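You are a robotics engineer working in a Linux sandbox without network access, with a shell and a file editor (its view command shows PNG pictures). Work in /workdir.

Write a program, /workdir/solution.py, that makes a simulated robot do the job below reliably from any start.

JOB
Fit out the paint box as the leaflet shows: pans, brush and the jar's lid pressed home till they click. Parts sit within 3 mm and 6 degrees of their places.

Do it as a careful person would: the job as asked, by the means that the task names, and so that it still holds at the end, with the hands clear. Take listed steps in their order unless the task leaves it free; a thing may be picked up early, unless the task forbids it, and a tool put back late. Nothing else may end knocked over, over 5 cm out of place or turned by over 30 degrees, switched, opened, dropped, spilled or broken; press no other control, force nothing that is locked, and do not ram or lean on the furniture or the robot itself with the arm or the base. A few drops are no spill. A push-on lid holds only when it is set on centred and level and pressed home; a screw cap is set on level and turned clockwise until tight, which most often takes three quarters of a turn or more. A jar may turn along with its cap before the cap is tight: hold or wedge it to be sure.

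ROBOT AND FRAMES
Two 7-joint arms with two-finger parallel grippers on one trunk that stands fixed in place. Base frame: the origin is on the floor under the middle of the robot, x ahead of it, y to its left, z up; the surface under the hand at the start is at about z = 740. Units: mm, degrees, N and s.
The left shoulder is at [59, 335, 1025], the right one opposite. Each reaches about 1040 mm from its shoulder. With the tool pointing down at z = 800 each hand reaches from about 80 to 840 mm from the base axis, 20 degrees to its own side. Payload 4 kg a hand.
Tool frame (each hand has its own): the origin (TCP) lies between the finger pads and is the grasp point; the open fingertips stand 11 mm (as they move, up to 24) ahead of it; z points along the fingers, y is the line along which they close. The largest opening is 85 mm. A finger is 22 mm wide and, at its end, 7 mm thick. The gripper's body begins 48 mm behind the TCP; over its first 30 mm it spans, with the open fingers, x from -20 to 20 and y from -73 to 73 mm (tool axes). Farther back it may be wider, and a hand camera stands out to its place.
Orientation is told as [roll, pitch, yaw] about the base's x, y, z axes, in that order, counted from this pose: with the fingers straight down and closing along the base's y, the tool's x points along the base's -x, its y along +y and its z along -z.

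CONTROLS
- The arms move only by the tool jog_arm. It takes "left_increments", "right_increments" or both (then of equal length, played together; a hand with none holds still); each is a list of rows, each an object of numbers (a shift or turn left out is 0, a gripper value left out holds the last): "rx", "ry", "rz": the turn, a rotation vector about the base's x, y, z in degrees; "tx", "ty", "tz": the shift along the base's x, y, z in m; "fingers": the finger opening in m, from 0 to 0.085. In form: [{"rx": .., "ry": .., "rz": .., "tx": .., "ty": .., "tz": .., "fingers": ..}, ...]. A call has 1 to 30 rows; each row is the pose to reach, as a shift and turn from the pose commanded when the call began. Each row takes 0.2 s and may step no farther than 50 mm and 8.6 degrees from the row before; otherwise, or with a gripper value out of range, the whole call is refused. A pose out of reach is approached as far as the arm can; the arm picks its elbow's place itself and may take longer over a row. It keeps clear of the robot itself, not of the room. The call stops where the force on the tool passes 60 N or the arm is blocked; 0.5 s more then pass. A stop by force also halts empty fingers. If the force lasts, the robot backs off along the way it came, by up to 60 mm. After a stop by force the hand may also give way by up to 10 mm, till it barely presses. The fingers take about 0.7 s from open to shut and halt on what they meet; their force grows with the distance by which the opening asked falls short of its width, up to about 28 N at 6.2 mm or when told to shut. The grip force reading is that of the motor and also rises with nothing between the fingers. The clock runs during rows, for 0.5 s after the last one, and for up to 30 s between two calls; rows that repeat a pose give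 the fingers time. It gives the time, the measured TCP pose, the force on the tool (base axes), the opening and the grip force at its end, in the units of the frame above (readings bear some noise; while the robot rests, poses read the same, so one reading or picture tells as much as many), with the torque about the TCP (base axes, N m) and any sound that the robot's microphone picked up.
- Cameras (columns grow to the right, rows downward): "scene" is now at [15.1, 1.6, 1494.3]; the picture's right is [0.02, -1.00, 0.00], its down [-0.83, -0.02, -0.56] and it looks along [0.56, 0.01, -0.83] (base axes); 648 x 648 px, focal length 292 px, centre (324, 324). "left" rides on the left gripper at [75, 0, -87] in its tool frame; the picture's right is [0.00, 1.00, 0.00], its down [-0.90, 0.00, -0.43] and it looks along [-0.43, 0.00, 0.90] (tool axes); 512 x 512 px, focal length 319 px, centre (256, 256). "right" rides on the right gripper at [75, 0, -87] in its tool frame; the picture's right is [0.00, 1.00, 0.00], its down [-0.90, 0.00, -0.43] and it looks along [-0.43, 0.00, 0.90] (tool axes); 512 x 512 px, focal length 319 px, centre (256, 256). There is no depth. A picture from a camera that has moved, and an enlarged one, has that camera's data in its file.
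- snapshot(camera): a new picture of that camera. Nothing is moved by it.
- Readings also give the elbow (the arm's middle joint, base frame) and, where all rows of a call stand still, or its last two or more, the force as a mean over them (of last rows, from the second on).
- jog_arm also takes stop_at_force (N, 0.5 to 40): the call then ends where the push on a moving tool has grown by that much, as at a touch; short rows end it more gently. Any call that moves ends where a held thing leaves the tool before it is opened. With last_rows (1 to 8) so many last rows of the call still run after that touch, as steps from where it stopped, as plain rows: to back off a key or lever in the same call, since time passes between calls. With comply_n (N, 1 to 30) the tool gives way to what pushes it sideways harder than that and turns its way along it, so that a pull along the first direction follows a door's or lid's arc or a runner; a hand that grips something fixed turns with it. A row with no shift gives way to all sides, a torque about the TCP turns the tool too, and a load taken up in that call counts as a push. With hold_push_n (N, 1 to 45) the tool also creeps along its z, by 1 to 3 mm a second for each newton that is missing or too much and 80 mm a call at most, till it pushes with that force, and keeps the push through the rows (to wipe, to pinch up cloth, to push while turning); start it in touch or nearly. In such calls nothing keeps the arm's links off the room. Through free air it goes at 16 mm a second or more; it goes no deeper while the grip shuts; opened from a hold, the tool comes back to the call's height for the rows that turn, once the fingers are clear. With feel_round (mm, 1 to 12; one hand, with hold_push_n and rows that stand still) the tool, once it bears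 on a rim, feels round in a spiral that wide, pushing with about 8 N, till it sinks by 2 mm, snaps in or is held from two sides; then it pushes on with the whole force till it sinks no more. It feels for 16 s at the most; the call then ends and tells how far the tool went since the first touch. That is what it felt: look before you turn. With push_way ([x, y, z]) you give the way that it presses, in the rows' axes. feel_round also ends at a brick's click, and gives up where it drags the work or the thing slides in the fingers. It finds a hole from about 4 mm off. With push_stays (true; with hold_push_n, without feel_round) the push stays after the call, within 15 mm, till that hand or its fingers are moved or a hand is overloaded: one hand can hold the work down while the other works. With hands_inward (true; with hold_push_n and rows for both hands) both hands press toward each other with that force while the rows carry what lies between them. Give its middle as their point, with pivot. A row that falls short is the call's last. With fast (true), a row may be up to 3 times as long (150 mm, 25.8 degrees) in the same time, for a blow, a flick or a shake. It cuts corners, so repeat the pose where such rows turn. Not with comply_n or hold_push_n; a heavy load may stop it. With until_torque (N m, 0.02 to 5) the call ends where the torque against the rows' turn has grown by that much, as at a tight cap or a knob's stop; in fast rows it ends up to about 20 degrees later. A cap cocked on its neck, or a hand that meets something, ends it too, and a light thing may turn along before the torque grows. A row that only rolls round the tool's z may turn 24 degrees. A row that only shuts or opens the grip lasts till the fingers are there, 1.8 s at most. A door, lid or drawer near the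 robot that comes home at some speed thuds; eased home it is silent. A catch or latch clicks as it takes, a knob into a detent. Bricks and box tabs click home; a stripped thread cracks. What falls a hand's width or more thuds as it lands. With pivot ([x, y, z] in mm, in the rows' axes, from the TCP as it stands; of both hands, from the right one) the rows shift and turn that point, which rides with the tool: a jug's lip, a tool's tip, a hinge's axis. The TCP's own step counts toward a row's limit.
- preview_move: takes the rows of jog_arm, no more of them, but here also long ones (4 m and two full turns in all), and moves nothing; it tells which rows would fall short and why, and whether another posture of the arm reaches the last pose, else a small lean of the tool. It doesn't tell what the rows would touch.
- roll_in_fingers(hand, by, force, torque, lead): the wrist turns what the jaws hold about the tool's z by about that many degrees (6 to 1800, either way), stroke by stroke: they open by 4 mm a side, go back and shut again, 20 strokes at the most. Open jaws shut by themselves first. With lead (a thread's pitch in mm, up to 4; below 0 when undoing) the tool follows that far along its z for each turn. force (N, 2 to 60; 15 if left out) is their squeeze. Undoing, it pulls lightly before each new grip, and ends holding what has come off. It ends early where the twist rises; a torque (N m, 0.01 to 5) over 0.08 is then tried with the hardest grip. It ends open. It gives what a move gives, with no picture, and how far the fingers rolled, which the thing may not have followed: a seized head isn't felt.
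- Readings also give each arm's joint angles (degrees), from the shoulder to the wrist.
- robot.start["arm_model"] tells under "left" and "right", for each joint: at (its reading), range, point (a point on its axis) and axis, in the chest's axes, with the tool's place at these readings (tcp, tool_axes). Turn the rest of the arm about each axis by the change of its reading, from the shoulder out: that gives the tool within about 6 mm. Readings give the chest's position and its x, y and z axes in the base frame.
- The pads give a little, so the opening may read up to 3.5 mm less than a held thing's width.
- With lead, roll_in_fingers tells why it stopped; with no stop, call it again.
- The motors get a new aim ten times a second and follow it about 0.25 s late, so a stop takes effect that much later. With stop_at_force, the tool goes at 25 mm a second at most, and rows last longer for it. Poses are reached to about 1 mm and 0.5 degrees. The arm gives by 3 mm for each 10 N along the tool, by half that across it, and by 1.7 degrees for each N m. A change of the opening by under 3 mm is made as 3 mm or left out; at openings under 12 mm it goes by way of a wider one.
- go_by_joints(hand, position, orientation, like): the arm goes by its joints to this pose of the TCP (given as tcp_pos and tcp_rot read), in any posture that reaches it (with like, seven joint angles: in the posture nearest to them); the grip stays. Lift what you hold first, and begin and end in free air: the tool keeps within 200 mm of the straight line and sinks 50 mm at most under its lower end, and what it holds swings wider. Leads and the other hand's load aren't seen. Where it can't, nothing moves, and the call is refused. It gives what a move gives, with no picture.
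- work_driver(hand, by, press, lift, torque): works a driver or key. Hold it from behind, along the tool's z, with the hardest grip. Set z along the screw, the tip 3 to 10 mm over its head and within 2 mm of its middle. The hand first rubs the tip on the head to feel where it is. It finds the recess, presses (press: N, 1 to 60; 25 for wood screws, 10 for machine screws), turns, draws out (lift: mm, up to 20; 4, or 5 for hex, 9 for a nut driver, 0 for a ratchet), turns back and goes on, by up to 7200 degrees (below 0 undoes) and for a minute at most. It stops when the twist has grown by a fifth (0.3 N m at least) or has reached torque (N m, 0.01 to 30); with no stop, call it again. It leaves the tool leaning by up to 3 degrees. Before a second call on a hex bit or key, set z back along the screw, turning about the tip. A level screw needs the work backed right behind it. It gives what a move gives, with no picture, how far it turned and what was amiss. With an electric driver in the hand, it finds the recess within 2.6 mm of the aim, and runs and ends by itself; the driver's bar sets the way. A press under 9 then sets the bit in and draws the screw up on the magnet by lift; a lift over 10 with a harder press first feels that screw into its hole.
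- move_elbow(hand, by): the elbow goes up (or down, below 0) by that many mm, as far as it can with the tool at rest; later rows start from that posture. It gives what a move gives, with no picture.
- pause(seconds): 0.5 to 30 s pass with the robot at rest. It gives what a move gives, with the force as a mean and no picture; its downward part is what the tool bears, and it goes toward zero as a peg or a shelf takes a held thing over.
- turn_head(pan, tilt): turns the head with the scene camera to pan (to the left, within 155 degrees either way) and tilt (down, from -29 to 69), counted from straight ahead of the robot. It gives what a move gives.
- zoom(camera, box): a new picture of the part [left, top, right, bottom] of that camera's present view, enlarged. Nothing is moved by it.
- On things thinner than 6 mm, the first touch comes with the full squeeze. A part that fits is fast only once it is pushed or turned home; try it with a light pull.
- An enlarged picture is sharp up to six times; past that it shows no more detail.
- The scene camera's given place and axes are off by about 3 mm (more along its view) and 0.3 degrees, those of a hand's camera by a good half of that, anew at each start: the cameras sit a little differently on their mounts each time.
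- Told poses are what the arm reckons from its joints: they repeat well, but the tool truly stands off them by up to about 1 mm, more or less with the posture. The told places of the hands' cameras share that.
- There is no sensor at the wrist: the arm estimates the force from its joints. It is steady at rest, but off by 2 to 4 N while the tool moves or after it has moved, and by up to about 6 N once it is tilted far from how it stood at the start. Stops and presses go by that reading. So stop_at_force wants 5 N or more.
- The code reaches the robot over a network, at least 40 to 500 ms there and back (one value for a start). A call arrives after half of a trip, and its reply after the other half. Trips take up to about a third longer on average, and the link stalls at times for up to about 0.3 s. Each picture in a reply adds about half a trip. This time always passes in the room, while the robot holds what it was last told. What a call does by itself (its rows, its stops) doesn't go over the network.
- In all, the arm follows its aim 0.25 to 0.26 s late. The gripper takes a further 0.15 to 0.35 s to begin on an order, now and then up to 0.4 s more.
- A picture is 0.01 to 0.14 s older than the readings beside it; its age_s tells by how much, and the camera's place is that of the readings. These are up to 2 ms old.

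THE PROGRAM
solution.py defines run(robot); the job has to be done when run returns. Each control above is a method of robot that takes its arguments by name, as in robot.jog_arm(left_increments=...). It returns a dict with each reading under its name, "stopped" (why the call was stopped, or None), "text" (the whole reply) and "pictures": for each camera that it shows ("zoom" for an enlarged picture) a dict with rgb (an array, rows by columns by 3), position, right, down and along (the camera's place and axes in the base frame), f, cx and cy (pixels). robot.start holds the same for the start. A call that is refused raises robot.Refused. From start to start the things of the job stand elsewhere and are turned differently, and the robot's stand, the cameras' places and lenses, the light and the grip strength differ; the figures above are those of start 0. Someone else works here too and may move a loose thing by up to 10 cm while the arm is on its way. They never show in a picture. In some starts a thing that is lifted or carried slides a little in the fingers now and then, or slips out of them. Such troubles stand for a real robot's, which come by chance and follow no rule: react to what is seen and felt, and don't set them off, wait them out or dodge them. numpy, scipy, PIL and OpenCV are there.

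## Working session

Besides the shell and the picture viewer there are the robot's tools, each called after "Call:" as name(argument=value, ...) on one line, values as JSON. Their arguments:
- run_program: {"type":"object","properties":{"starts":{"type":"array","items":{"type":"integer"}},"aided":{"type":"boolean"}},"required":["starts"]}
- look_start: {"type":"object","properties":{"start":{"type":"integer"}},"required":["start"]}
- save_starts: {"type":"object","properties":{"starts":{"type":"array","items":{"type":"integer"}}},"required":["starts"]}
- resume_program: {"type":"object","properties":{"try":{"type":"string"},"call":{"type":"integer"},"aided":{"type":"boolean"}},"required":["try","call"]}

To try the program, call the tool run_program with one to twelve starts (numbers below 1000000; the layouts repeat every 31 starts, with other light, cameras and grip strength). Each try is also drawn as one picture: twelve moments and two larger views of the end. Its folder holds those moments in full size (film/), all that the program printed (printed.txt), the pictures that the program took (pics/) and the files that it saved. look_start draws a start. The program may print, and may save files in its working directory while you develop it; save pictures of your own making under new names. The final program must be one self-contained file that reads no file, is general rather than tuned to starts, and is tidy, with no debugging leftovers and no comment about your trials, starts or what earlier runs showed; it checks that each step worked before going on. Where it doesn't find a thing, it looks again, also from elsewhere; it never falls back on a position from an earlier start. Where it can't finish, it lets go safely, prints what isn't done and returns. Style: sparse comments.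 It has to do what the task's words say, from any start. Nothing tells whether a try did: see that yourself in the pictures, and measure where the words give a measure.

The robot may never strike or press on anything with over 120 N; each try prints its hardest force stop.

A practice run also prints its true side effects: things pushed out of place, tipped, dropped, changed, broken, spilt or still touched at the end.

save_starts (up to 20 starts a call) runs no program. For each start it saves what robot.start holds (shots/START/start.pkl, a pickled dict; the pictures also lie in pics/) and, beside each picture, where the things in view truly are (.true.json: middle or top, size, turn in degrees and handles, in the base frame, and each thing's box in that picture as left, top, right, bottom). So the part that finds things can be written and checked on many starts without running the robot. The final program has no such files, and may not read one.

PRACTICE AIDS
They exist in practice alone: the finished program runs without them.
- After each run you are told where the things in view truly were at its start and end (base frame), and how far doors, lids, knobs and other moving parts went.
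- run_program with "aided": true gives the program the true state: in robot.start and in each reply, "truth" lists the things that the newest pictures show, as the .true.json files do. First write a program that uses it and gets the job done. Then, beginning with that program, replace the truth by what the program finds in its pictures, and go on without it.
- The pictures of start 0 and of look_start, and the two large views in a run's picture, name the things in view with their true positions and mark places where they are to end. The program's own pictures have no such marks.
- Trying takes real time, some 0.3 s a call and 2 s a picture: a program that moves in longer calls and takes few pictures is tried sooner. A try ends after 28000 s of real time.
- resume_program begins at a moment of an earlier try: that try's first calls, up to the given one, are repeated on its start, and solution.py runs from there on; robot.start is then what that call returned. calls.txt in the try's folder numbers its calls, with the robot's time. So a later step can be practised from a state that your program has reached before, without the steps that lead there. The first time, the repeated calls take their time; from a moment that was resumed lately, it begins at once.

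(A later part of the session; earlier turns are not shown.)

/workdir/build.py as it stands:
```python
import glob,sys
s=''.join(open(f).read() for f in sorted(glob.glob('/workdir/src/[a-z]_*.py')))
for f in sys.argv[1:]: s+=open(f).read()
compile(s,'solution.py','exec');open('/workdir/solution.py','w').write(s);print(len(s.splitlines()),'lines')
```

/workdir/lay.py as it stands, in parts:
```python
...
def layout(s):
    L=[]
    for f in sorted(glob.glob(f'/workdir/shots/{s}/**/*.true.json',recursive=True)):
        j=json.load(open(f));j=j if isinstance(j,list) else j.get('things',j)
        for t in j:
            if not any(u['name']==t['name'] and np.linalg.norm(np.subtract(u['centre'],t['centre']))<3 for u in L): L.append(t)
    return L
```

```bash
cd /workdir; cat src/f_job.py; cat t10.py; cat lay.py
```

```text
# ---------------------------------------------------------------- the job

TABLE = cuboid((-1000, 2000), (-2000, 2000), (0, TABLE_Z))
STANDOFF = 45.0


def alike(kind, pose):
    """The poses in which a part looks as it does in this one."""
    return [pose @ turn(z=a) for a in np.arange(0, 360, kind.symmetry)]


def around(pose, kind, margin):
    return np.concatenate([Solid(pose, np.subtract(s.low, (margin, margin, 2)), np.add(s.high, (margin, margin, 2))).skin(500)
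                           for s in kind.solids])


@dataclass
class Pick:
    arm: Arm
    grip: Grip
    opening: float
    spot: np.ndarray = None  # where the part is set down to be taken anew; None if it goes straight home


class Job:
    def __init__(self, robot):
        self.link = Link(robot)
        self.arms = [Arm(self.link, "left"), Arm(self.link, "right")]
        self.scene = Camera(self.link, "scene")
        self.box, self.leaflet, self.parts = None, None, []

    # ------------------------------------------------------------ what stands where

    def fixtures(self):
        board = level(self.box)
        board[2, 3] = BOARD_Z
        return ([solid.moved(board) for solid in BOX_SOLIDS + BRUSH_RESTS] + [LEAFLET.moved(self.leaflet)]
                + [TABLE.moved(shift(z=-1.5)), BOARD.moved(board @ shift(z=-1.5))])

    def others(self, part):
        return [solid for other in self.parts if other is not part for solid in other.solids()]

    def obstacles(self, part):
        return self.fixtures() + self.others(part)

    def blockers(self, part):
        """What may hide a part, or pass for it."""
        solids = [LEAFLET.moved(self.leaflet)] + [solid for arm in self.arms for solid in arm.solids()]
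        if part.hue is None:
            solids += [BOX_SOLIDS[0].moved(self.box @ shift(z=6))]
            solids += [s for other in self.parts if other.kind is DISH and other is not part for s in other.solids()]
        return solids

    def miss(self, part, pose):
        """How far a pose is from the part's home, as a twist there."""
        home = self.box @ part.home
        return min((untwist(inv(home) @ same) for same in alike(part.kind, pose)), key=lambda v: abs(v[5]))

    # ------------------------------------------------------------ moving about

    def travel(self, arm, goal, opening=None):
        """Goes to a pose by the lowest clear way, so that what slips has not far to fall."""
        points = hand_points(5 * math.ceil(max(opening or 0, arm.reading("opening")) / 5))
        if arm.held:
            points = np.concatenate([points] + [solid.skin(6) for solid in arm.held.solids(arm.load)])
        solids, start = self.obstacles(arm.held), arm.pose

        def raised(pose, height):
            return shift(z=max(0, BOARD_Z + height - apply(pose, points)[:, 2].min())) @ pose

        for back, height in itertools.product((0, 80, 160), (28, 36, 45, 55, 70, 100, 140)):
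            route = [raised(start, height), raised(goal, height)]
            if back:
                route[1:1] = [shift(x=-back) @ pose for pose in route]
            poses = [pose for a, b in zip(route, route[1:]) for pose in arm.between(a, b, 10)]
            if all(arm.strain(pose, REACH + 14) < math.inf and clearance(apply(pose, points), solids, 9) > 8
                   for pose in poses):
                arm.move(*[pose for pose in route if norm(pose - start) > 1 and norm(pose - goal) > 1], goal, opening=opening)
                return
        raise Trouble(f"the {arm.side} hand finds no clear way")

    def park(self, arm):
        if norm((arm.pose - arm.rest)[:3, 3]) > 20:
            self.travel(arm, arm.rest, 85)

    def use(self, arm):
        self.park(self.arms[1 - self.arms.index(arm)])

    # ------------------------------------------------------------ looking

    def scene_views(self, tilt=48):
        self.link.call("turn_head", pan=0, tilt=tilt)
        self.scene.snapshot()
        return [(self.scene.zoom([(630, y - 360, BOARD_Z), (630, y + 360, BOARD_Z)]), (630, y)) for y in (-290, 290)]

    def begin(self):
        for arm in self.arms:
            arm.straighten()
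        for tilt in (48, 40, 56):
            with suppress(NotSeen):
                views = self.scene_views(tilt)
                view = self.scene.zoom([(660, -380, BOARD_Z), (660, 380, BOARD_Z)])
                self.box = find_box(view, (630, 0))
                self.scene.white = white_of(view, self.box)
                view = self.scene.zoom(apply(self.box, [(160, -290, 0), (160, 290, 0), (300, 0, 270)]))
                self.leaflet, hues = read_leaflet(view, self.box)
                break
        else:
            raise NotSeen("the box or its leaflet isn't found")
        self.parts = parts_in_order(hues)
        rough = self.box
        for arm in self.arms:
            self.calibrate(arm)
        error = shift(*(self.box - rough)[:2, 3])
        self.scene.mount = inv(view.told) @ error @ view.told
        self.leaflet = error @ self.leaflet
        self.survey()

    def calibrate(self, arm):
        """Finds the hand camera's mounting error and colour cast from views of the box."""
        self.use(arm)
        for yaws in ((30, 170), (60, 150), (45, 110, 180)):
            with suppress(NotSeen):
                sightings = []
                for yaw in yaws:
                    point = apply(self.box, (30 * math.cos(math.radians(yaw)), 50 * arm.sign, 0))
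                    self.travel(arm, arm.aimed(point, yaw * arm.sign, 120), 85)
                    view = arm.camera.snapshot()
                    seen, _ = fit_box(view, self.box, arm.solids(), 15)
                    sightings.append((view, fit_box(view, seen, arm.solids(), 4)[0]))
                white = white_of(*sightings[0])
                arm.camera.mount, self.box = mount_from(sightings)
                arm.camera.white = white
                return
        raise NotSeen(f"the {arm.side} camera doesn't find the box")

    def survey(self):
        """Looks for all loose parts with the head camera."""
        for arm in self.arms:
            self.park(arm)
        views = self.scene_views()
        for part in self.parts:
            if not part.seated:
                found = []
                for view, middle in views:
                    with suppress(NotSeen):
                        found.append(find_part(view, part, middle, 450, self.blockers(part)))
                part.pose = max(found, key=lambda item: item[1], default=[None])[0]

    def look_over(self, arm, part, point, yaw, height):
        """Looks for a part from above a point, and notes the parts that lie near it."""
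        self.travel(arm, arm.aimed(point, yaw, height))
        view = arm.camera.snapshot()
        part.pose, _ = find_part(view, part, point[:2], 30 + height, self.blockers(part))
        for other in self.parts:
            if other is not part and not other.seated and other.pose is not None and apart(other.pose, part.pose) < 100:
                with suppress(NotSeen):
                    other.pose, _ = find_part(view, other, other.pose[:2, 3], 100, self.blockers(other))

    def locate(self, part):
        """Finds a part with a hand camera: where it was last seen, then anywhere."""
        for again in (False, True):
            if again or part.pose is None:
                self.survey()
            if part.pose is None:
                break
            point, (arm, yaw) = part.pose[:3, 3], self.viewpoint(part)
            self.use(arm)
            for height in (130, 220):
                with suppress(NotSeen):
                    return self.look_over(arm, part, point, yaw, height)
                yaw = arm.sign * (60 if abs(yaw) > 110 else 150)
        for arm, x, y in itertools.product(self.arms, (480, 700), (80, 300, 520)):
            self.use(arm)
            with suppress(NotSeen):
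                return self.look_over(arm, part, np.array([x, arm.sign * y, BOARD_Z]), arm.sign * 100, 220)
        raise NotSeen(f"{part.name} isn't found")

    def viewpoint(self, part):
        with suppress(Trouble):
            pick = self.plan(part)
            return pick.arm, pick.arm.yaw(part.pose @ pick.grip.pose)
        arm = self.arms[int(part.pose[1, 3] < 0)]
        return arm, arm.sign * 90

    def look_closely(self, arm, part, margin=14):
        view = arm.zoom(around(part.pose, part.kind, margin))
        blockers = self.blockers(part)
        pose, share = fit_closely(view, part, part.pose, arm.solids())
        if share < 0.7:
            pose, share = fit_closely(view, part, find_part(view, part, part.pose[:2, 3], 100, blockers)[0], arm.solids())
        if share < 0.6:
            raise NotSeen(f"{part.name} isn't where it was")
        part.pose = min(alike(part.kind, pose), key=lambda same: norm(same - part.pose))

    def look_at_load(self, arm):
        view = arm.zoom(around(arm.pose @ arm.load, arm.held.kind, 10))
        arm.load, _ = fit_held(view, arm.held, arm.pose, arm.load, arm.solids())

    def look_at_box(self, arm):
        blockers = arm.solids() + self.others(arm.held) + (arm.held.solids(arm.pose @ arm.load) if arm.held else [])
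        self.box, _ = fit_box(arm.camera.snapshot(), self.box, blockers, 2, (2, 2, 0.7, 0.3, 0.3, 0.7))
        for part in self.parts:
            if part.seated:
                part.pose = self.box @ part.home

    # ------------------------------------------------------------ choosing a grip

    def picks(self, part, pose):
        """The grips that each arm can reach at a pose, easiest first."""
        found = []
        for arm, grip in itertools.product(self.arms, grips(part.kind)):
            hand = pose @ grip.pose
            cost = arm.strain(hand) + arm.strain(hand @ shift(z=STANDOFF), REACH + 10) / 4 + abs(grip.lean) / 2
            if cost < math.inf:
                cost += min(norm((hand @ shift(z=STANDOFF) - arm.pose)[:3] * (30, 30, 30, 1)) / 8, 4)
                found.append((cost, arm, grip))
        return sorted(found, key=lambda item: item[0])

    def opening_for(self, hand, grip, solids):
        """The widest opening with which the fingers pass round a part, if there is one."""
        for room, least in ((16, 3), (10, 2), (6, 0.7)):
            points = hand_points(grip.width + room)
            if all(clearance(apply(hand @ shift(z=z), points), solids, 4) > min(least, 2 if z == 0 else 3) for z in (0, 15, 30)):
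                return grip.width + room

    def homeward(self, part, arm, load):
        """The easiest pose of the hand that puts a part home, and its cost."""
        hands = [home @ inv(load) for home in alike(part.kind, self.box @ part.home)]
        costs = [arm.strain(hand) + abs(arm.yaw(hand) - arm.sign * 90) / 20 for hand in hands]
        return hands[int(np.argmin(costs))], min(costs)

    def straight_home(self, part, pose, solids):
        ranked = [(cost + self.homeward(part, arm, inv(grip.pose))[1], arm, grip)
                  for cost, arm, grip in self.picks(part, pose) if grip.fits_box]
        for cost, arm, grip in sorted(ranked, key=lambda item: item[0]):
            if cost < math.inf and (opening := self.opening_for(pose @ grip.pose, grip, solids)):
                return Pick(arm, grip, opening)

    def free_spots(self, part, solids):
        """Level poses with room round them, on the board before the box or else on the table."""
        box = level(self.box)
        for (x, z), y, yaw in itertools.product(((-128, BOARD_Z), (-260, TABLE_Z)), (0, 50, -50, 100, -100, 150, -150, 220, -220),
                                                (0, 90, 45, -45)):
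            spot = shift(*apply(box, (x, y - box[1, 3], 0))[:2], z + part.kind.height) @ turn(z=yaw_of(box) + yaw)
            points = np.concatenate([solid.skin(10) for solid in part.solids(spot)])
            if clearance(points, solids[:-len(solids)] + self.others(part) + solids[:len(BOX_SOLIDS) + 2], 25) > 22:
                yield spot

    def by_way_of(self, part, arm, grip, spots, solids):
        for spot in spots:
            hand = spot @ grip.pose
            if arm.strain(hand) < 6 and self.opening_for(hand, grip, solids):
                return spot

    def plan(self, part):
        solids = self.obstacles(part)
        if pick := self.straight_home(part, part.pose, solids):
            return pick
        spots = list(itertools.islice((spot for free in self.free_spots(part, solids) for spot in (free, free @ turn(z=180))
                                       if self.straight_home(part, spot, solids)), 12))
        for _, arm, grip in self.picks(part, part.pose):
            if opening := self.opening_for(part.pose @ grip.pose, grip, solids):
                if (spot := self.by_way_of(part, arm, grip, spots, solids)) is not None:
                    return Pick(arm, grip, opening, spot)
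        raise Trouble(f"no grip on {part.name} is free")

    # ------------------------------------------------------------ handling

    def take(self, part):
        self.locate(part)
        pick = self.plan(part)
        for _ in range(4):
            arm = pick.arm
            self.use(arm)
            self.travel(arm, part.pose @ pick.grip.pose @ shift(z=STANDOFF), pick.opening)
            self.look_closely(arm, part)
            pick = self.plan(part)
            hand = part.pose @ pick.grip.pose
            off = untwist(inv(hand @ shift(z=STANDOFF)) @ arm.pose)
            if pick.arm is arm and norm(off[:3]) < 25 and norm(off[3:]) < 25:
                break
        else:
            raise Trouble(f"no steady grip on {part.name} is found")
        arm.move(hand @ shift(z=STANDOFF - 10), opening=pick.opening)
        if arm.feel(hand, 10, 4) and (inv(hand) @ arm.pose)[2, 3] > 1.5:
            raise Trouble(f"the fingers met something above {part.name}")
        if abs((inv(hand) @ arm.pose)[2, 3]) > 0.5:
            arm.move(hand)
        arm.fingers(0)
        if not -3.5 < arm.reading("opening") - pick.grip.width < 2.5:
            arm.fingers(pick.opening)
            raise Trouble(f"{part.name} isn't between the fingers as it should be")
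        arm.held, arm.load = part, inv(arm.pose) @ part.pose
        arm.load[1, 3] = 0
        return pick

    def let_go(self, arm, room):
        part, arm.held = arm.held, None
        part.pose = arm.pose @ arm.load
        arm.fingers(arm.reading("opening") + room)
        arm.move(arm.pose @ shift(z=15), arm.pose @ shift(z=STANDOFF))

    def set_down(self, arm, spot):
        self.travel(arm, shift(z=28) @ spot @ inv(arm.load))
        with suppress(NotSeen):
            self.look_at_load(arm)
        hand = spot @ inv(arm.load)
        arm.move(shift(z=6) @ hand)
        arm.feel(shift(z=-9) @ hand, 6)
        self.let_go(arm, 10)

    def insert(self, arm, part):
        kind = part.kind
        hand, _ = self.homeward(part, arm, arm.load)
        self.travel(arm, shift(z=kind.sink + 18) @ hand)
        self.look_at_box(arm)
        self.look_at_load(arm)
        hand, cost = self.homeward(part, arm, arm.load)
        clicks = self.link.clicks

        def left():
            return (arm.pose - hand)[2, 3]

        arm.settle(shift(z=kind.sink + 2.5) @ hand)
        arm.feel(shift(z=-6) @ hand, 7)
        if left() > kind.sink - 2.5:
            arm.jog([arm.pose] * 5, hold_push_n=12, feel_round=3, push_way=[0, 0, -1])
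        if left() > kind.sink - 2.5:
            raise Trouble(f"{part.name} doesn't go into its place")
        if kind.clicks and self.link.clicks == clicks:
            arm.feel(shift(z=-20) @ arm.pose, 22)
        self.let_go(arm, 4.5 if kind in (DISH, BRUSH) else 8)
        self.look_at_box(arm)
        self.look_closely(arm, part)
        miss = self.miss(part, part.pose)
        part.seated = norm(miss[:3]) < 2.5 and (self.link.clicks > clicks or not kind.clicks)

    def advance(self, part):
        pick = self.take(part)
        if pick.spot is None:
            self.insert(pick.arm, part)
        else:
            self.set_down(pick.arm, pick.spot)

    def recover(self):
        for arm in self.arms:
            if arm.held:
                solids = self.obstacles(arm.held)
                for spot in self.free_spots(arm.held, solids):
                    if arm.strain(spot @ inv(arm.load)) < math.inf:
                        self.set_down(arm, spot)
                        break
            if arm.pose[2, 3] < BOARD_Z + 70:
                arm.move(shift(z=50) @ arm.pose)

    def fit_in(self, part):
        for _ in range(8):
            try:
                self.advance(part)
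            except Trouble as why:
                print(f"{part.name}: {why}")
                with suppress(Trouble):
                    self.recover()
            if part.seated:
                return
        raise Trouble(f"{part.name} can't be fitted")


def run(robot):
    job = Job(robot)
    try:
        job.begin()
        for part in job.parts:
            job.fit_in(part)
    except Trouble as why:
        print("Stopped:", why)
    for arm in job.arms:
        with suppress(Trouble):
            job.park(arm)
    missing = [part.name for part in job.parts if not part.seated]
    print("Not done: " + ", ".join(missing) if missing else "The paint box is fitted out.")
from dev import *
from lay import layout
import time,sys
class Rb:
    Refused=KeyError
for s in range(int(sys.argv[1]),31,2):
    rb=Rb();rb.start=pickle.load(open(f'shots/{s}/start.pkl','rb'));J=Job(rb);L=layout(s)
    B=[t for t in L if t['name']=='paint box'][0]['centre'];J.box=shift(B[0],B[1],746);J.leaflet=J.box@shift(188,-135,49.5)
    J.parts=parts_in_order([45,21,358,335,262,226,185,115]);P=[t for t in L if t['name']=='paint pan']
    for p in J.parts:
        nm={'brush':'travel brush','mixing dish':'mixing dish','jar':'water jar','lid':'jar lid'}.get(p.name)
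        t=[t for t in L if t['name']==nm][0] if nm else P.pop() if P else None
        if t: p.pose=shift(*t['centre'])@turn(z=t['yaw']+90)@shift(z={'brush':0,'jar':8.5}.get(p.name,p.kind.height/2))
    out=[];t0=time.time()
    for p in J.parts:
        if p.pose is None: continue
        o=''
        for i in range(3):
            try: k=J.plan(p)
            except Trouble as e: o+='FAIL';break
            o+=f"{k.arm.side[0].upper()}{k.grip.lean or ''}{'s' if k.grip.width==28 else ''}{'' if k.opening-k.grip.width==16 else '*'}"
            if k.spot is None: break
            p.pose=k.spot;o+='>'
        p.pose=J.box@p.home;p.seated=True;out.append(o)
    print(s,B[:2],' '.join(out),round(time.time()-t0,1))
import json,glob,numpy as np
def layout(s):
    L=[]
    for f in sorted(glob.glob(f'/workdir/shots/{s}/**/*.true.json',recursive=True)):
        j=json.load(open(f));j=j if isinstance(j,list) else j.get('things',j)
        for t in j:
            if not any(u['name']==t['name'] and np.linalg.norm(np.subtract(u['centre'],t['centre']))<3 for u in L): L.append(t)
    return L
```

```bash
cd /workdir; python3 build.py dbg.py; python3 - <<'E'
from lay import layout
for t in layout(18): print(t['name'],t['centre'],t.get('yaw'),t.get('tilt'))
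E
```

```text
1235 lines
mixing dish [775.0, -273.0, 754.0] 96.0 0
water jar [617.0, -132.0, 765.0] 144.0 0
paint pan [628.0, 261.0, 753.0] -96.0 0
paint pan [738.0, 245.0, 753.0] -146.0 0
paint pan [672.0, 453.0, 751.0] -169.0 10
paint pan [789.0, 433.0, 752.0] 33.0 13
paint pan [539.0, 454.0, 750.0] 102.0 12
paint pan [550.0, 261.0, 753.0] 8.0 0
paint pan [791.0, 332.0, 752.0] 52.0 11
paint pan [477.0, 173.0, 753.0] 175.0 0
jar lid [666.0, -311.0, 752.0] 157.0 0
travel brush [537.0, -200.0, 758.0] -90.0 15
paint parts board [623.0, 60.0, 749.0] -90.0 0
paint box [643.0, 60.0, 753.0] -90.0 0
```

Call:
run_program(starts=[0,4,7], aided=true)

```text
start 0: the program ran to its end; ended at 577 s after 270 calls; force stops 0; side effects: none; picture: runs/014_start0/film.png
truly, at the start (base frame, mm): mixing dish middle [732.0, -421.0, 754.0], turned 19.0 degrees; water jar middle [647.0, -308.0, 765.0], turned -80.0 degrees; paint pan middle [626.0, 125.0, 753.0], turned -87.0 degrees; paint pan middle [756.0, 78.0, 753.0], turned 64.0 degrees; paint pan middle [583.0, 338.0, 747.0], turned 168.0 degrees; paint pan middle [744.0, 299.0, 751.0], turned -164.0 degrees; paint pan middle [595.0, 241.0, 753.0], turned 149.0 degrees; paint pan middle [514.0, -48.0, 753.0], turned -75.0 degrees; paint pan middle [744.0, 172.0, 753.0], turned -12.0 degrees; paint pan middle [473.0, 222.0, 753.0], turned -16.0 degrees; jar lid middle [587.0, -427.0, 752.0], turned 31.0 degrees; travel brush middle [537.0, -350.0, 758.0], turned -90.0 degrees; paint parts board middle [623.0, -90.0, 749.0], turned -90.0 degrees; paint box middle [643.0, -90.0, 753.0], turned -90.0 degrees; teal stitched napkin middle [586.0, 502.0, 741.0], its own corners [[718.0, 381.0, 741.0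], [709.0, 625.0, 742.0], [462.0, 618.0, 741.0], [471.0, 374.0, 743.0]], 100% lying open
truly, at the end (base frame, mm): mixing dish middle [732.0, -421.0, 754.0], turned 19.0 degrees; water jar middle [647.0, -308.0, 765.0], turned -80.0 degrees; paint pan middle [685.0, 26.0, 757.0], turned -90.0 degrees; paint pan middle [685.0, -7.0, 757.0], turned 90.0 degrees; paint pan middle [685.0, -40.0, 757.0], turned 90.0 degrees; paint pan middle [685.0, -73.0, 757.0], turned 90.0 degrees; paint pan middle [685.0, -106.0, 757.0], turned 90.0 degrees; paint pan middle [685.0, -139.0, 757.0], turned -90.0 degrees; paint pan middle [685.0, -172.0, 757.0], turned -90.0 degrees; paint pan middle [685.0, -205.0, 757.0], turned -90.0 degrees; jar lid middle [587.0, -427.0, 752.0], turned 31.0 degrees; travel brush middle [538.0, -350.0, 758.0], turned -90.0 degrees; teal stitched napkin middle [586.0, 502.0, 741.0], its own corners [[718.0, 381.0, 741.0], [709.0, 625.0, 742.0], [462.0, 618.0, 741.0], [471.0, 374.0, 743.0]], 100% lying open
pan 2: pan 2 isn't seen
pan 8: no grip on pan 8 is free
pan 8: no grip on pan 8 is free
pan 8: no grip on pan 8 is free
pan 8: no grip on pan 8 is free
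pan 8: no grip on pan 8 is free
pan 8: no grip on pan 8 is free
pan 8: no grip on pan 8 is free
Stopped: pan 8 can't be fitted
Not done: pan 8, brush, mixing dish, jar, lid
calls 270 t 576.8

start 4: the program ran to its end; ended at 409 s after 214 calls; force stops 0; side effects: none; picture: runs/014_start4/film.png
truly, at the start (base frame, mm): mixing dish middle [728.0, -286.0, 754.0], turned -59.0 degrees; water jar middle [645.0, -150.0, 765.0], turned 19.0 degrees; paint pan middle [628.0, 261.0, 753.0], turned -96.0 degrees; paint pan middle [698.0, 262.0, 753.0], turned 18.0 degrees; paint pan middle [576.0, 312.0, 753.0], turned -116.0 degrees; paint pan middle [755.0, 401.0, 753.0], turned -115.0 degrees; paint pan middle [475.0, 306.0, 753.0], turned -135.0 degrees; paint pan middle [477.0, 381.0, 753.0], turned 23.0 degrees; paint pan middle [752.0, 288.0, 753.0], turned -157.0 degrees; paint pan middle [507.0, 99.0, 753.0], turned 170.0 degrees; jar lid middle [632.0, -309.0, 752.0], turned 63.0 degrees; travel brush middle [537.0, -200.0, 758.0], turned -90.0 degrees; paint parts board middle [623.0, 60.0, 749.0], turned -90.0 degrees; paint box middle [643.0, 60.0, 753.0], turned -90.0 degrees; paint box leaflet middle [901.0, 21.0, 873.0], turned -90.0 degrees
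truly, at the end (base frame, mm): mixing dish middle [728.0, -286.0, 754.0], turned -59.0 degrees; water jar middle [645.0, -150.0, 765.0], turned 19.0 degrees; paint pan middle [686.0, 176.0, 757.0], turned -90.0 degrees; paint pan middle [686.0, 143.0, 757.0], turned -90.0 degrees; paint pan middle [686.0, 110.0, 757.0], turned -90.0 degrees; paint pan middle [686.0, 77.0, 757.0], turned -90.0 degrees; paint pan middle [686.0, 44.0, 757.0], turned -90.0 degrees; paint pan middle [686.0, 11.0, 757.0], turned -90.0 degrees; paint pan middle [686.0, -22.0, 757.0], turned 90.0 degrees; paint pan middle [686.0, -55.0, 757.0], turned 90.0 degrees; jar lid middle [632.0, -309.0, 752.0], turned 63.0 degrees; travel brush middle [587.0, 98.0, 758.0], turned -90.0 degrees; teal stitched napkin middle [586.0, 652.0, 741.0], its own corners [[718.0, 531.0, 741.0], [709.0, 775.0, 742.0], [462.0, 768.0, 741.0], [471.0, 524.0, 743.0]], 100% lying open
brush: no grip on brush is free
brush: no grip on brush is free
brush: no grip on brush is free
brush: no grip on brush is free
brush: no grip on brush is free
brush: no grip on brush is free
brush: no grip on brush is free
Stopped: brush can't be fitted
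Not done: brush, mixing dish, jar, lid
calls 214 t 409.3

start 7: the program ran to its end; ended at 527 s after 303 calls; force stops 0; side effects: none; picture: runs/014_start7/film.png
truly, at the start (base frame, mm): mixing dish middle [775.0, -270.0, 754.0], turned -110.0 degrees; water jar middle [702.0, -140.0, 765.0], turned 125.0 degrees; paint pan middle [710.0, 254.0, 753.0], turned 163.0 degrees; paint pan middle [806.0, 156.0, 753.0], turned -78.0 degrees; paint pan middle [515.0, 346.0, 753.0], turned -49.0 degrees; paint pan middle [769.0, 362.0, 753.0], turned -143.0 degrees; paint pan middle [714.0, 452.0, 751.0], turned -22.0 degrees; paint pan middle [656.0, 450.0, 751.0], turned -101.0 degrees; paint pan middle [838.0, 384.0, 752.0], turned -143.0 degrees; paint pan middle [544.0, 199.0, 753.0], turned 116.0 degrees; jar lid middle [632.0, -293.0, 752.0], turned 140.0 degrees; travel brush middle [587.0, -200.0, 758.0], turned -90.0 degrees; paint parts board middle [673.0, 60.0, 749.0], turned -90.0 degrees; paint box middle [693.0, 60.0, 753.0], turned -90.0 degrees; teal stitched napkin middle [636.0, 652.0, 741.0], its own corners [[768.0, 530.0, 741.0], [759.0, 774.0, 742.0], [513.0, 768.0, 741.0], [521.0, 524.0, 743.0]], 100% lying open
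truly, at the end (base frame, mm): mixing dish middle [775.0, -270.0, 754.0], turned -110.0 degrees; water jar middle [702.0, -140.0, 765.0], turned 125.0 degrees; paint pan middle [735.0, 176.0, 757.0], turned 90.0 degrees; paint pan middle [735.0, 143.0, 757.0], turned -90.0 degrees; paint pan middle [736.0, 110.0, 757.0], turned -90.0 degrees; paint pan middle [736.0, 77.0, 757.0], turned 90.0 degrees; paint pan middle [736.0, 44.0, 757.0], turned -90.0 degrees; paint pan middle [736.0, 11.0, 757.0], turned -90.0 degrees; paint pan middle [736.0, -22.0, 757.0], turned 90.0 degrees; paint pan middle [736.0, -55.0, 757.0], turned 90.0 degrees; jar lid middle [632.0, -293.0, 752.0], turned 140.0 degrees; travel brush middle [637.0, 98.0, 758.0], turned -90.0 degrees; teal stitched napkin middle [636.0, 652.0, 741.0], its own corners [[768.0, 530.0, 741.0], [759.0, 774.0, 742.0], [513.0, 768.0, 741.0], [521.0, 524.0, 743.0]], 100% lying open
pan 6: the part slipped out of the fingers
brush: no grip on brush is free
brush: no grip on brush is free
brush: no grip on brush is free
brush: no grip on brush is free
brush: no grip on brush is free
brush: no grip on brush is free
brush: no grip on brush is free
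Stopped: brush can't be fitted
Not done: brush, mixing dish, jar, lid
calls 303 t 527.4
```

```bash
cd /workdir; cut -c1-230 runs/014_start4/log.txt | sed -n '1,75p'; echo ...; cut -c1-230 runs/014_start4/log.txt | tail -75 | head -50
```

```text
begin []
  #1 go_by_joints [-41.4, 19.5, -20.8, 103.2, 7.8, 58.6, 107.5] [419.9, 500.2, 950.5] None
  #2 go_by_joints [-39.5, 19.4, -18.3, 103.0, 6.8, 58.7, 108.6] [419.9, -500.2, 950.1] None
  #3 turn_head {'pan': 0, 'tilt': 48} 
  #4 snapshot {'camera': 'scene'} 
  #5 zoom {'camera': 'scene', 'box': [304, 241, 499, 436]} 
  #6 zoom {'camera': 'scene', 'box': [147, 241, 342, 436]} 
  #7 zoom {'camera': 'scene', 'box': [222, 232, 423, 433]} 
  fit_box (array([640.82,  60.24, 748.61,  -0.03,   0.31,   0.41]), 0.8) 0.4s
  fit_box !! the box doesn't show
  fit_box !! the box doesn't show
  fit_box !! the box doesn't show
  fit_box !! the box doesn't show
  fit_box !! the box doesn't show
  #8 zoom {'camera': 'scene', 'box': [238, 197, 378, 337]} 
  #9 t17 l n14  [666.6, 110.5, 867.7] [0.4, -0.2, 30.2] F [-0.8, 0.4, 0.0] op 85.1  
  #10 snapshot {'camera': 'left'} 
  fit_box (array([643.44,  61.94, 747.05,  -0.11,   0.13,  -0.27]), 0.79) 0.5s
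  fit_box (array([643.44,  61.95, 747.04,  -0.12,   0.09,  -0.28]), 0.79) 0.2s
  #11 t24 l n21  [610.2, 109.2, 868.8] [-0.2, 0.0, 170.0] F [1.1, 0.3, -0.8] op 85.1  
  #12 snapshot {'camera': 'left'} 
  fit_box (array([642.02,  60.18, 746.72,  -0.08,  -0.13,  -0.33]), 0.71) 0.5s
  fit_box (array([642.02,  60.19, 746.69,  -0.07,  -0.22,  -0.34]), 0.71) 0.2s
  mount_from (array([-0.79, -1.68,  0.22, -0.15,  0.01,  0.02]), array([643.03,  60.83, 746.  ,   0.  ,   0.  ,  -0.32])) 0.1s
  #13 t28 l n13  [420.5, 500.5, 950.8] [-0.3, 0.2, 89.9] F [0.6, -0.7, -1.1] op 85.1  
  #14 t33 r n17  [661.4, 6.3, 865.0] [3.5, -2.1, -30.3] F [-0.4, -0.6, -0.8] op 85.1  
  #15 snapshot {'camera': 'right'} 
  fit_box (array([642.95,  60.57, 748.89,   0.05,  -0.17,   0.1 ]), 0.83) 0.5s
  fit_box (array([642.95,  60.56, 748.9 ,   0.06,  -0.19,   0.11]), 0.83) 0.2s
  #16 t39 r n21  [613.8, 11.4, 866.7] [0.0, 0.0, -169.7] F [0.8, -1.0, -1.2] op 85.1  
  #17 snapshot {'camera': 'right'} 
  fit_box (array([642.96,  59.78, 748.49,   0.03,   0.01,   0.13]), 0.72) 0.5s
  fit_box (array([642.96,  59.78, 748.5 ,   0.04,   0.01,   0.13]), 0.72) 0.3s
  mount_from (array([-0.27, -0.91,  2.44,  0.06, -0.05, -0.02]), array([642.89,  60.25, 746.  ,   0.  ,   0.  ,   0.11])) 0.0s
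survey []
  #18 t44 r n16  [419.6, -500.3, 949.6] [0.1, 0.1, -90.1] F [1.8, 1.3, -0.8] op 85.1  
  #19 turn_head {'pan': 0, 'tilt': 48} 
  #20 snapshot {'camera': 'scene'} 
  #21 zoom {'camera': 'scene', 'box': [304, 242, 499, 437]} 
  #22 zoom {'camera': 'scene', 'box': [147, 242, 342, 437]} 
  find_part !! pan 1 isn't seen
  find_part pan 1 [630.58 262.46 759.04  -0.06  -0.09  -5.73] s0.71 1.4s
  find_part !! pan 2 isn't seen
  find_part pan 2 [700.89 263.97 759.02  -0.03   0.05 107.98] s0.65 2.7s
  find_part !! pan 3 isn't seen
  find_part pan 3 [578.14 313.4  758.99   0.03   0.03 154.06] s0.61 2.6s
  find_part !! pan 4 isn't seen
  find_part pan 4 [756.98 403.5  759.05  -0.26  -0.4  154.41] s0.42 2.1s
  find_part !! pan 5 isn't seen
  find_part pan 5 [476.51 307.07 759.     0.19   0.2  136.36] s0.49 1.9s
  find_part !! pan 6 isn't seen
  find_part pan 6 [478.3  382.   758.99   0.     0.21 113.8 ] s0.50 2.1s
  find_part !! pan 7 isn't seen
  find_part pan 7 [755.86 289.95 759.     0.15   0.18 113.87] s0.53 1.7s
  find_part !! pan 8 isn't seen
  find_part pan 8 [510.46  99.42 758.97  -0.01   0.03  80.16] s0.48 2.1s
  find_part brush [ 544.5  -201.22  755.15   -0.07   -0.      0.98] s0.23 5.7s
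  find_part !! brush isn't seen
  find_part mixing dish [ 734.36 -286.22  761.07   -0.21   -0.46   30.72] s0.38 2.9s
  find_part !! mixing dish isn't seen
  find_part jar [ 651.26 -149.96  773.16    0.2     0.11  110.38] s0.25 3.1s
  find_part !! jar isn't seen
  find_part lid [ 638.33 -310.    757.89   -0.34   -0.48   -0.  ] s0.54 1.5s
  find_part !! lid isn't seen
take ['pan 1']
  plan left lean 0 w45 op61 yaw 84 spot None 0.1s
  #23 t81 l n10  [630.4, 263.3, 888.6] [0.2, 0.0, 83.8] F [0.9, 0.9, -1.0] op 85.1  
  #24 snapshot {'camera': 'left'} 
  find_part pan 1 [628.59 262.17 759.78   0.03  -0.18 173.61] s0.61 0.3s
  find_part pan 2 [699.18 262.87 759.46  -0.07  -0.23 107.01] s0.66 0.3s
  find_part pan 3 [576.58 313.79 759.59   0.41  -0.29 153.54] s0.45 0.2s
  plan left lean 0 w45 op61 yaw 84 spot None 0.0s
  #25 t84 l n2  [629.0, 261.1, 820.5] [-0.1, -0.1, 83.8] F [2.3, 1.6, -0.5] op 61.2  
  #26 zoom {'camera': 'left', 'box': [179, 180, 332, 333]} 
  fit_closely pan 1 [628.55 261.43 760.13  -0.05  -0.4  173.73] q1.00 truth [628.0, 261.0, 753.0] y-96.0 t0 err [0.55 0.46 0.13] 0.1s
...
  #188 snapshot {'camera': 'right'} 
  fit_box (array([643.47,  60.77, 745.28,   0.11,   0.22,   0.12]), 0.8) 0.2s
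  #189 zoom {'camera': 'right', 'box': [49, 45, 460, 456]} 
  fit_held brush slip [ 0.06  0.18 -1.91  0.15 -1.28  0.23] q0.97 truth [590.0, 98.0, 780.0] y-90.0 t15 err [ 0.1  -0.38 -2.37] 0.1s
  #190 t354 r n1  [587.7, 98.3, 788.4] [-0.7, 1.6, -90.3] F [1.4, 0.3, -0.3] op 6.8  
  #191 t355 r n1  [587.3, 99.2, 786.6] [-0.5, 1.5, -90.0] F [1.9, -0.6, -0.5] op 6.8  
  #192 t356 r n1  [587.6, 98.3, 788.0] [-0.4, 1.5, -90.0] F [1.0, -0.3, -0.1] op 6.8  
  #193 t357 r n1  [587.3, 99.3, 787.5] [-0.4, 1.5, -90.0] F [1.0, -0.5, -0.2] op 6.8  
  settle [587.37  98.9  787.65] err [ 0.06 -0.04  0.05] [-0.07  0.4  -0.15]
  #194 t360 r n10 {'stop_at_force': 7} [587.7, 98.8, 778.6] [-0.4, 1.0, -90.0] F [0.0, -1.6, 2.2] op 6.8 stopped in row 10 (right hand): the force on the tool change ['heard: snap']
  #195 t362 r n1  [587.7, 98.7, 778.8] [-0.4, 0.9, -90.0] F [1.0, 0.0, 0.1] op 10.6  
  #196 t363 r n3  [587.0, 98.2, 823.3] [-0.4, 1.0, -90.0] F [1.8, -0.9, -1.4] op 10.6  
  #197 snapshot {'camera': 'right'} 
  fit_box (array([643.62,  60.9 , 745.35,   0.12,   0.15,   0.14]), 0.79) 0.2s
  #198 zoom {'camera': 'right', 'box': [88, 55, 425, 392]} 
  fit_closely brush [587.23  98.26 750.65  -0.36   0.18   0.05] q0.98 truth [587.0, 98.0, 758.0] y-90.0 t15 err [ 0.23  0.26 -7.35] 0.1s
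  miss brush [-0.31 -0.49 -4.22 -0.48  0.03 -0.09] 0.0s
take ['brush']
  plan !! no grip on brush is free
  #199 t370 r n19  [421.0, -500.1, 949.9] [0.1, 0.4, -90.1] F [1.6, 0.6, -0.3] op 85.1  
  #200 t374 l n13  [587.5, 98.8, 881.4] [0.2, 0.1, 90.0] F [0.1, -0.3, -1.6] op 85.1  
  #201 snapshot {'camera': 'left'} 
  find_part brush [587.94  99.27 755.49   1.01  -0.04  -0.29] s0.30 1.4s
  plan !! no grip on brush is free
  take !! no grip on brush is free
recover []
take ['brush']
  plan !! no grip on brush is free
  #202 t379 l n1  [587.1, 100.0, 885.2] [-0.3, 0.0, 90.0] F [0.4, 0.1, -2.1] op 84.7  
  #203 snapshot {'camera': 'left'} 
  find_part brush [587.85  99.26 755.59   1.02  -0.04  -0.27] s0.27 1.4s
  plan !! no grip on brush is free
  take !! no grip on brush is free
recover []
take ['brush']
  plan !! no grip on brush is free
  #204 t384 l n1  [588.2, 98.5, 886.3] [0.2, 0.1, 90.0] F [-0.5, 0.2, -1.3] op 84.7  
  #205 snapshot {'camera': 'left'} 
  find_part brush [587.74  99.26 755.52   0.99  -0.04  -0.27] s0.28 1.3s
  plan !! no grip on brush is free
  take !! no grip on brush is free
recover []
take ['brush']
  plan !! no grip on brush is free
  #206 t388 l n1  [588.3, 99.7, 885.4] [0.2, 0.0, 90.0] F [-0.4, 0.1, -0.6] op 84.7  
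  #207 snapshot {'camera': 'left'} 
  find_part brush [588.02  99.38 755.57   1.    -0.04  -0.26] s0.28 1.3s
  plan !! no grip on brush is free
  take !! no grip on brush is free
recover []
```

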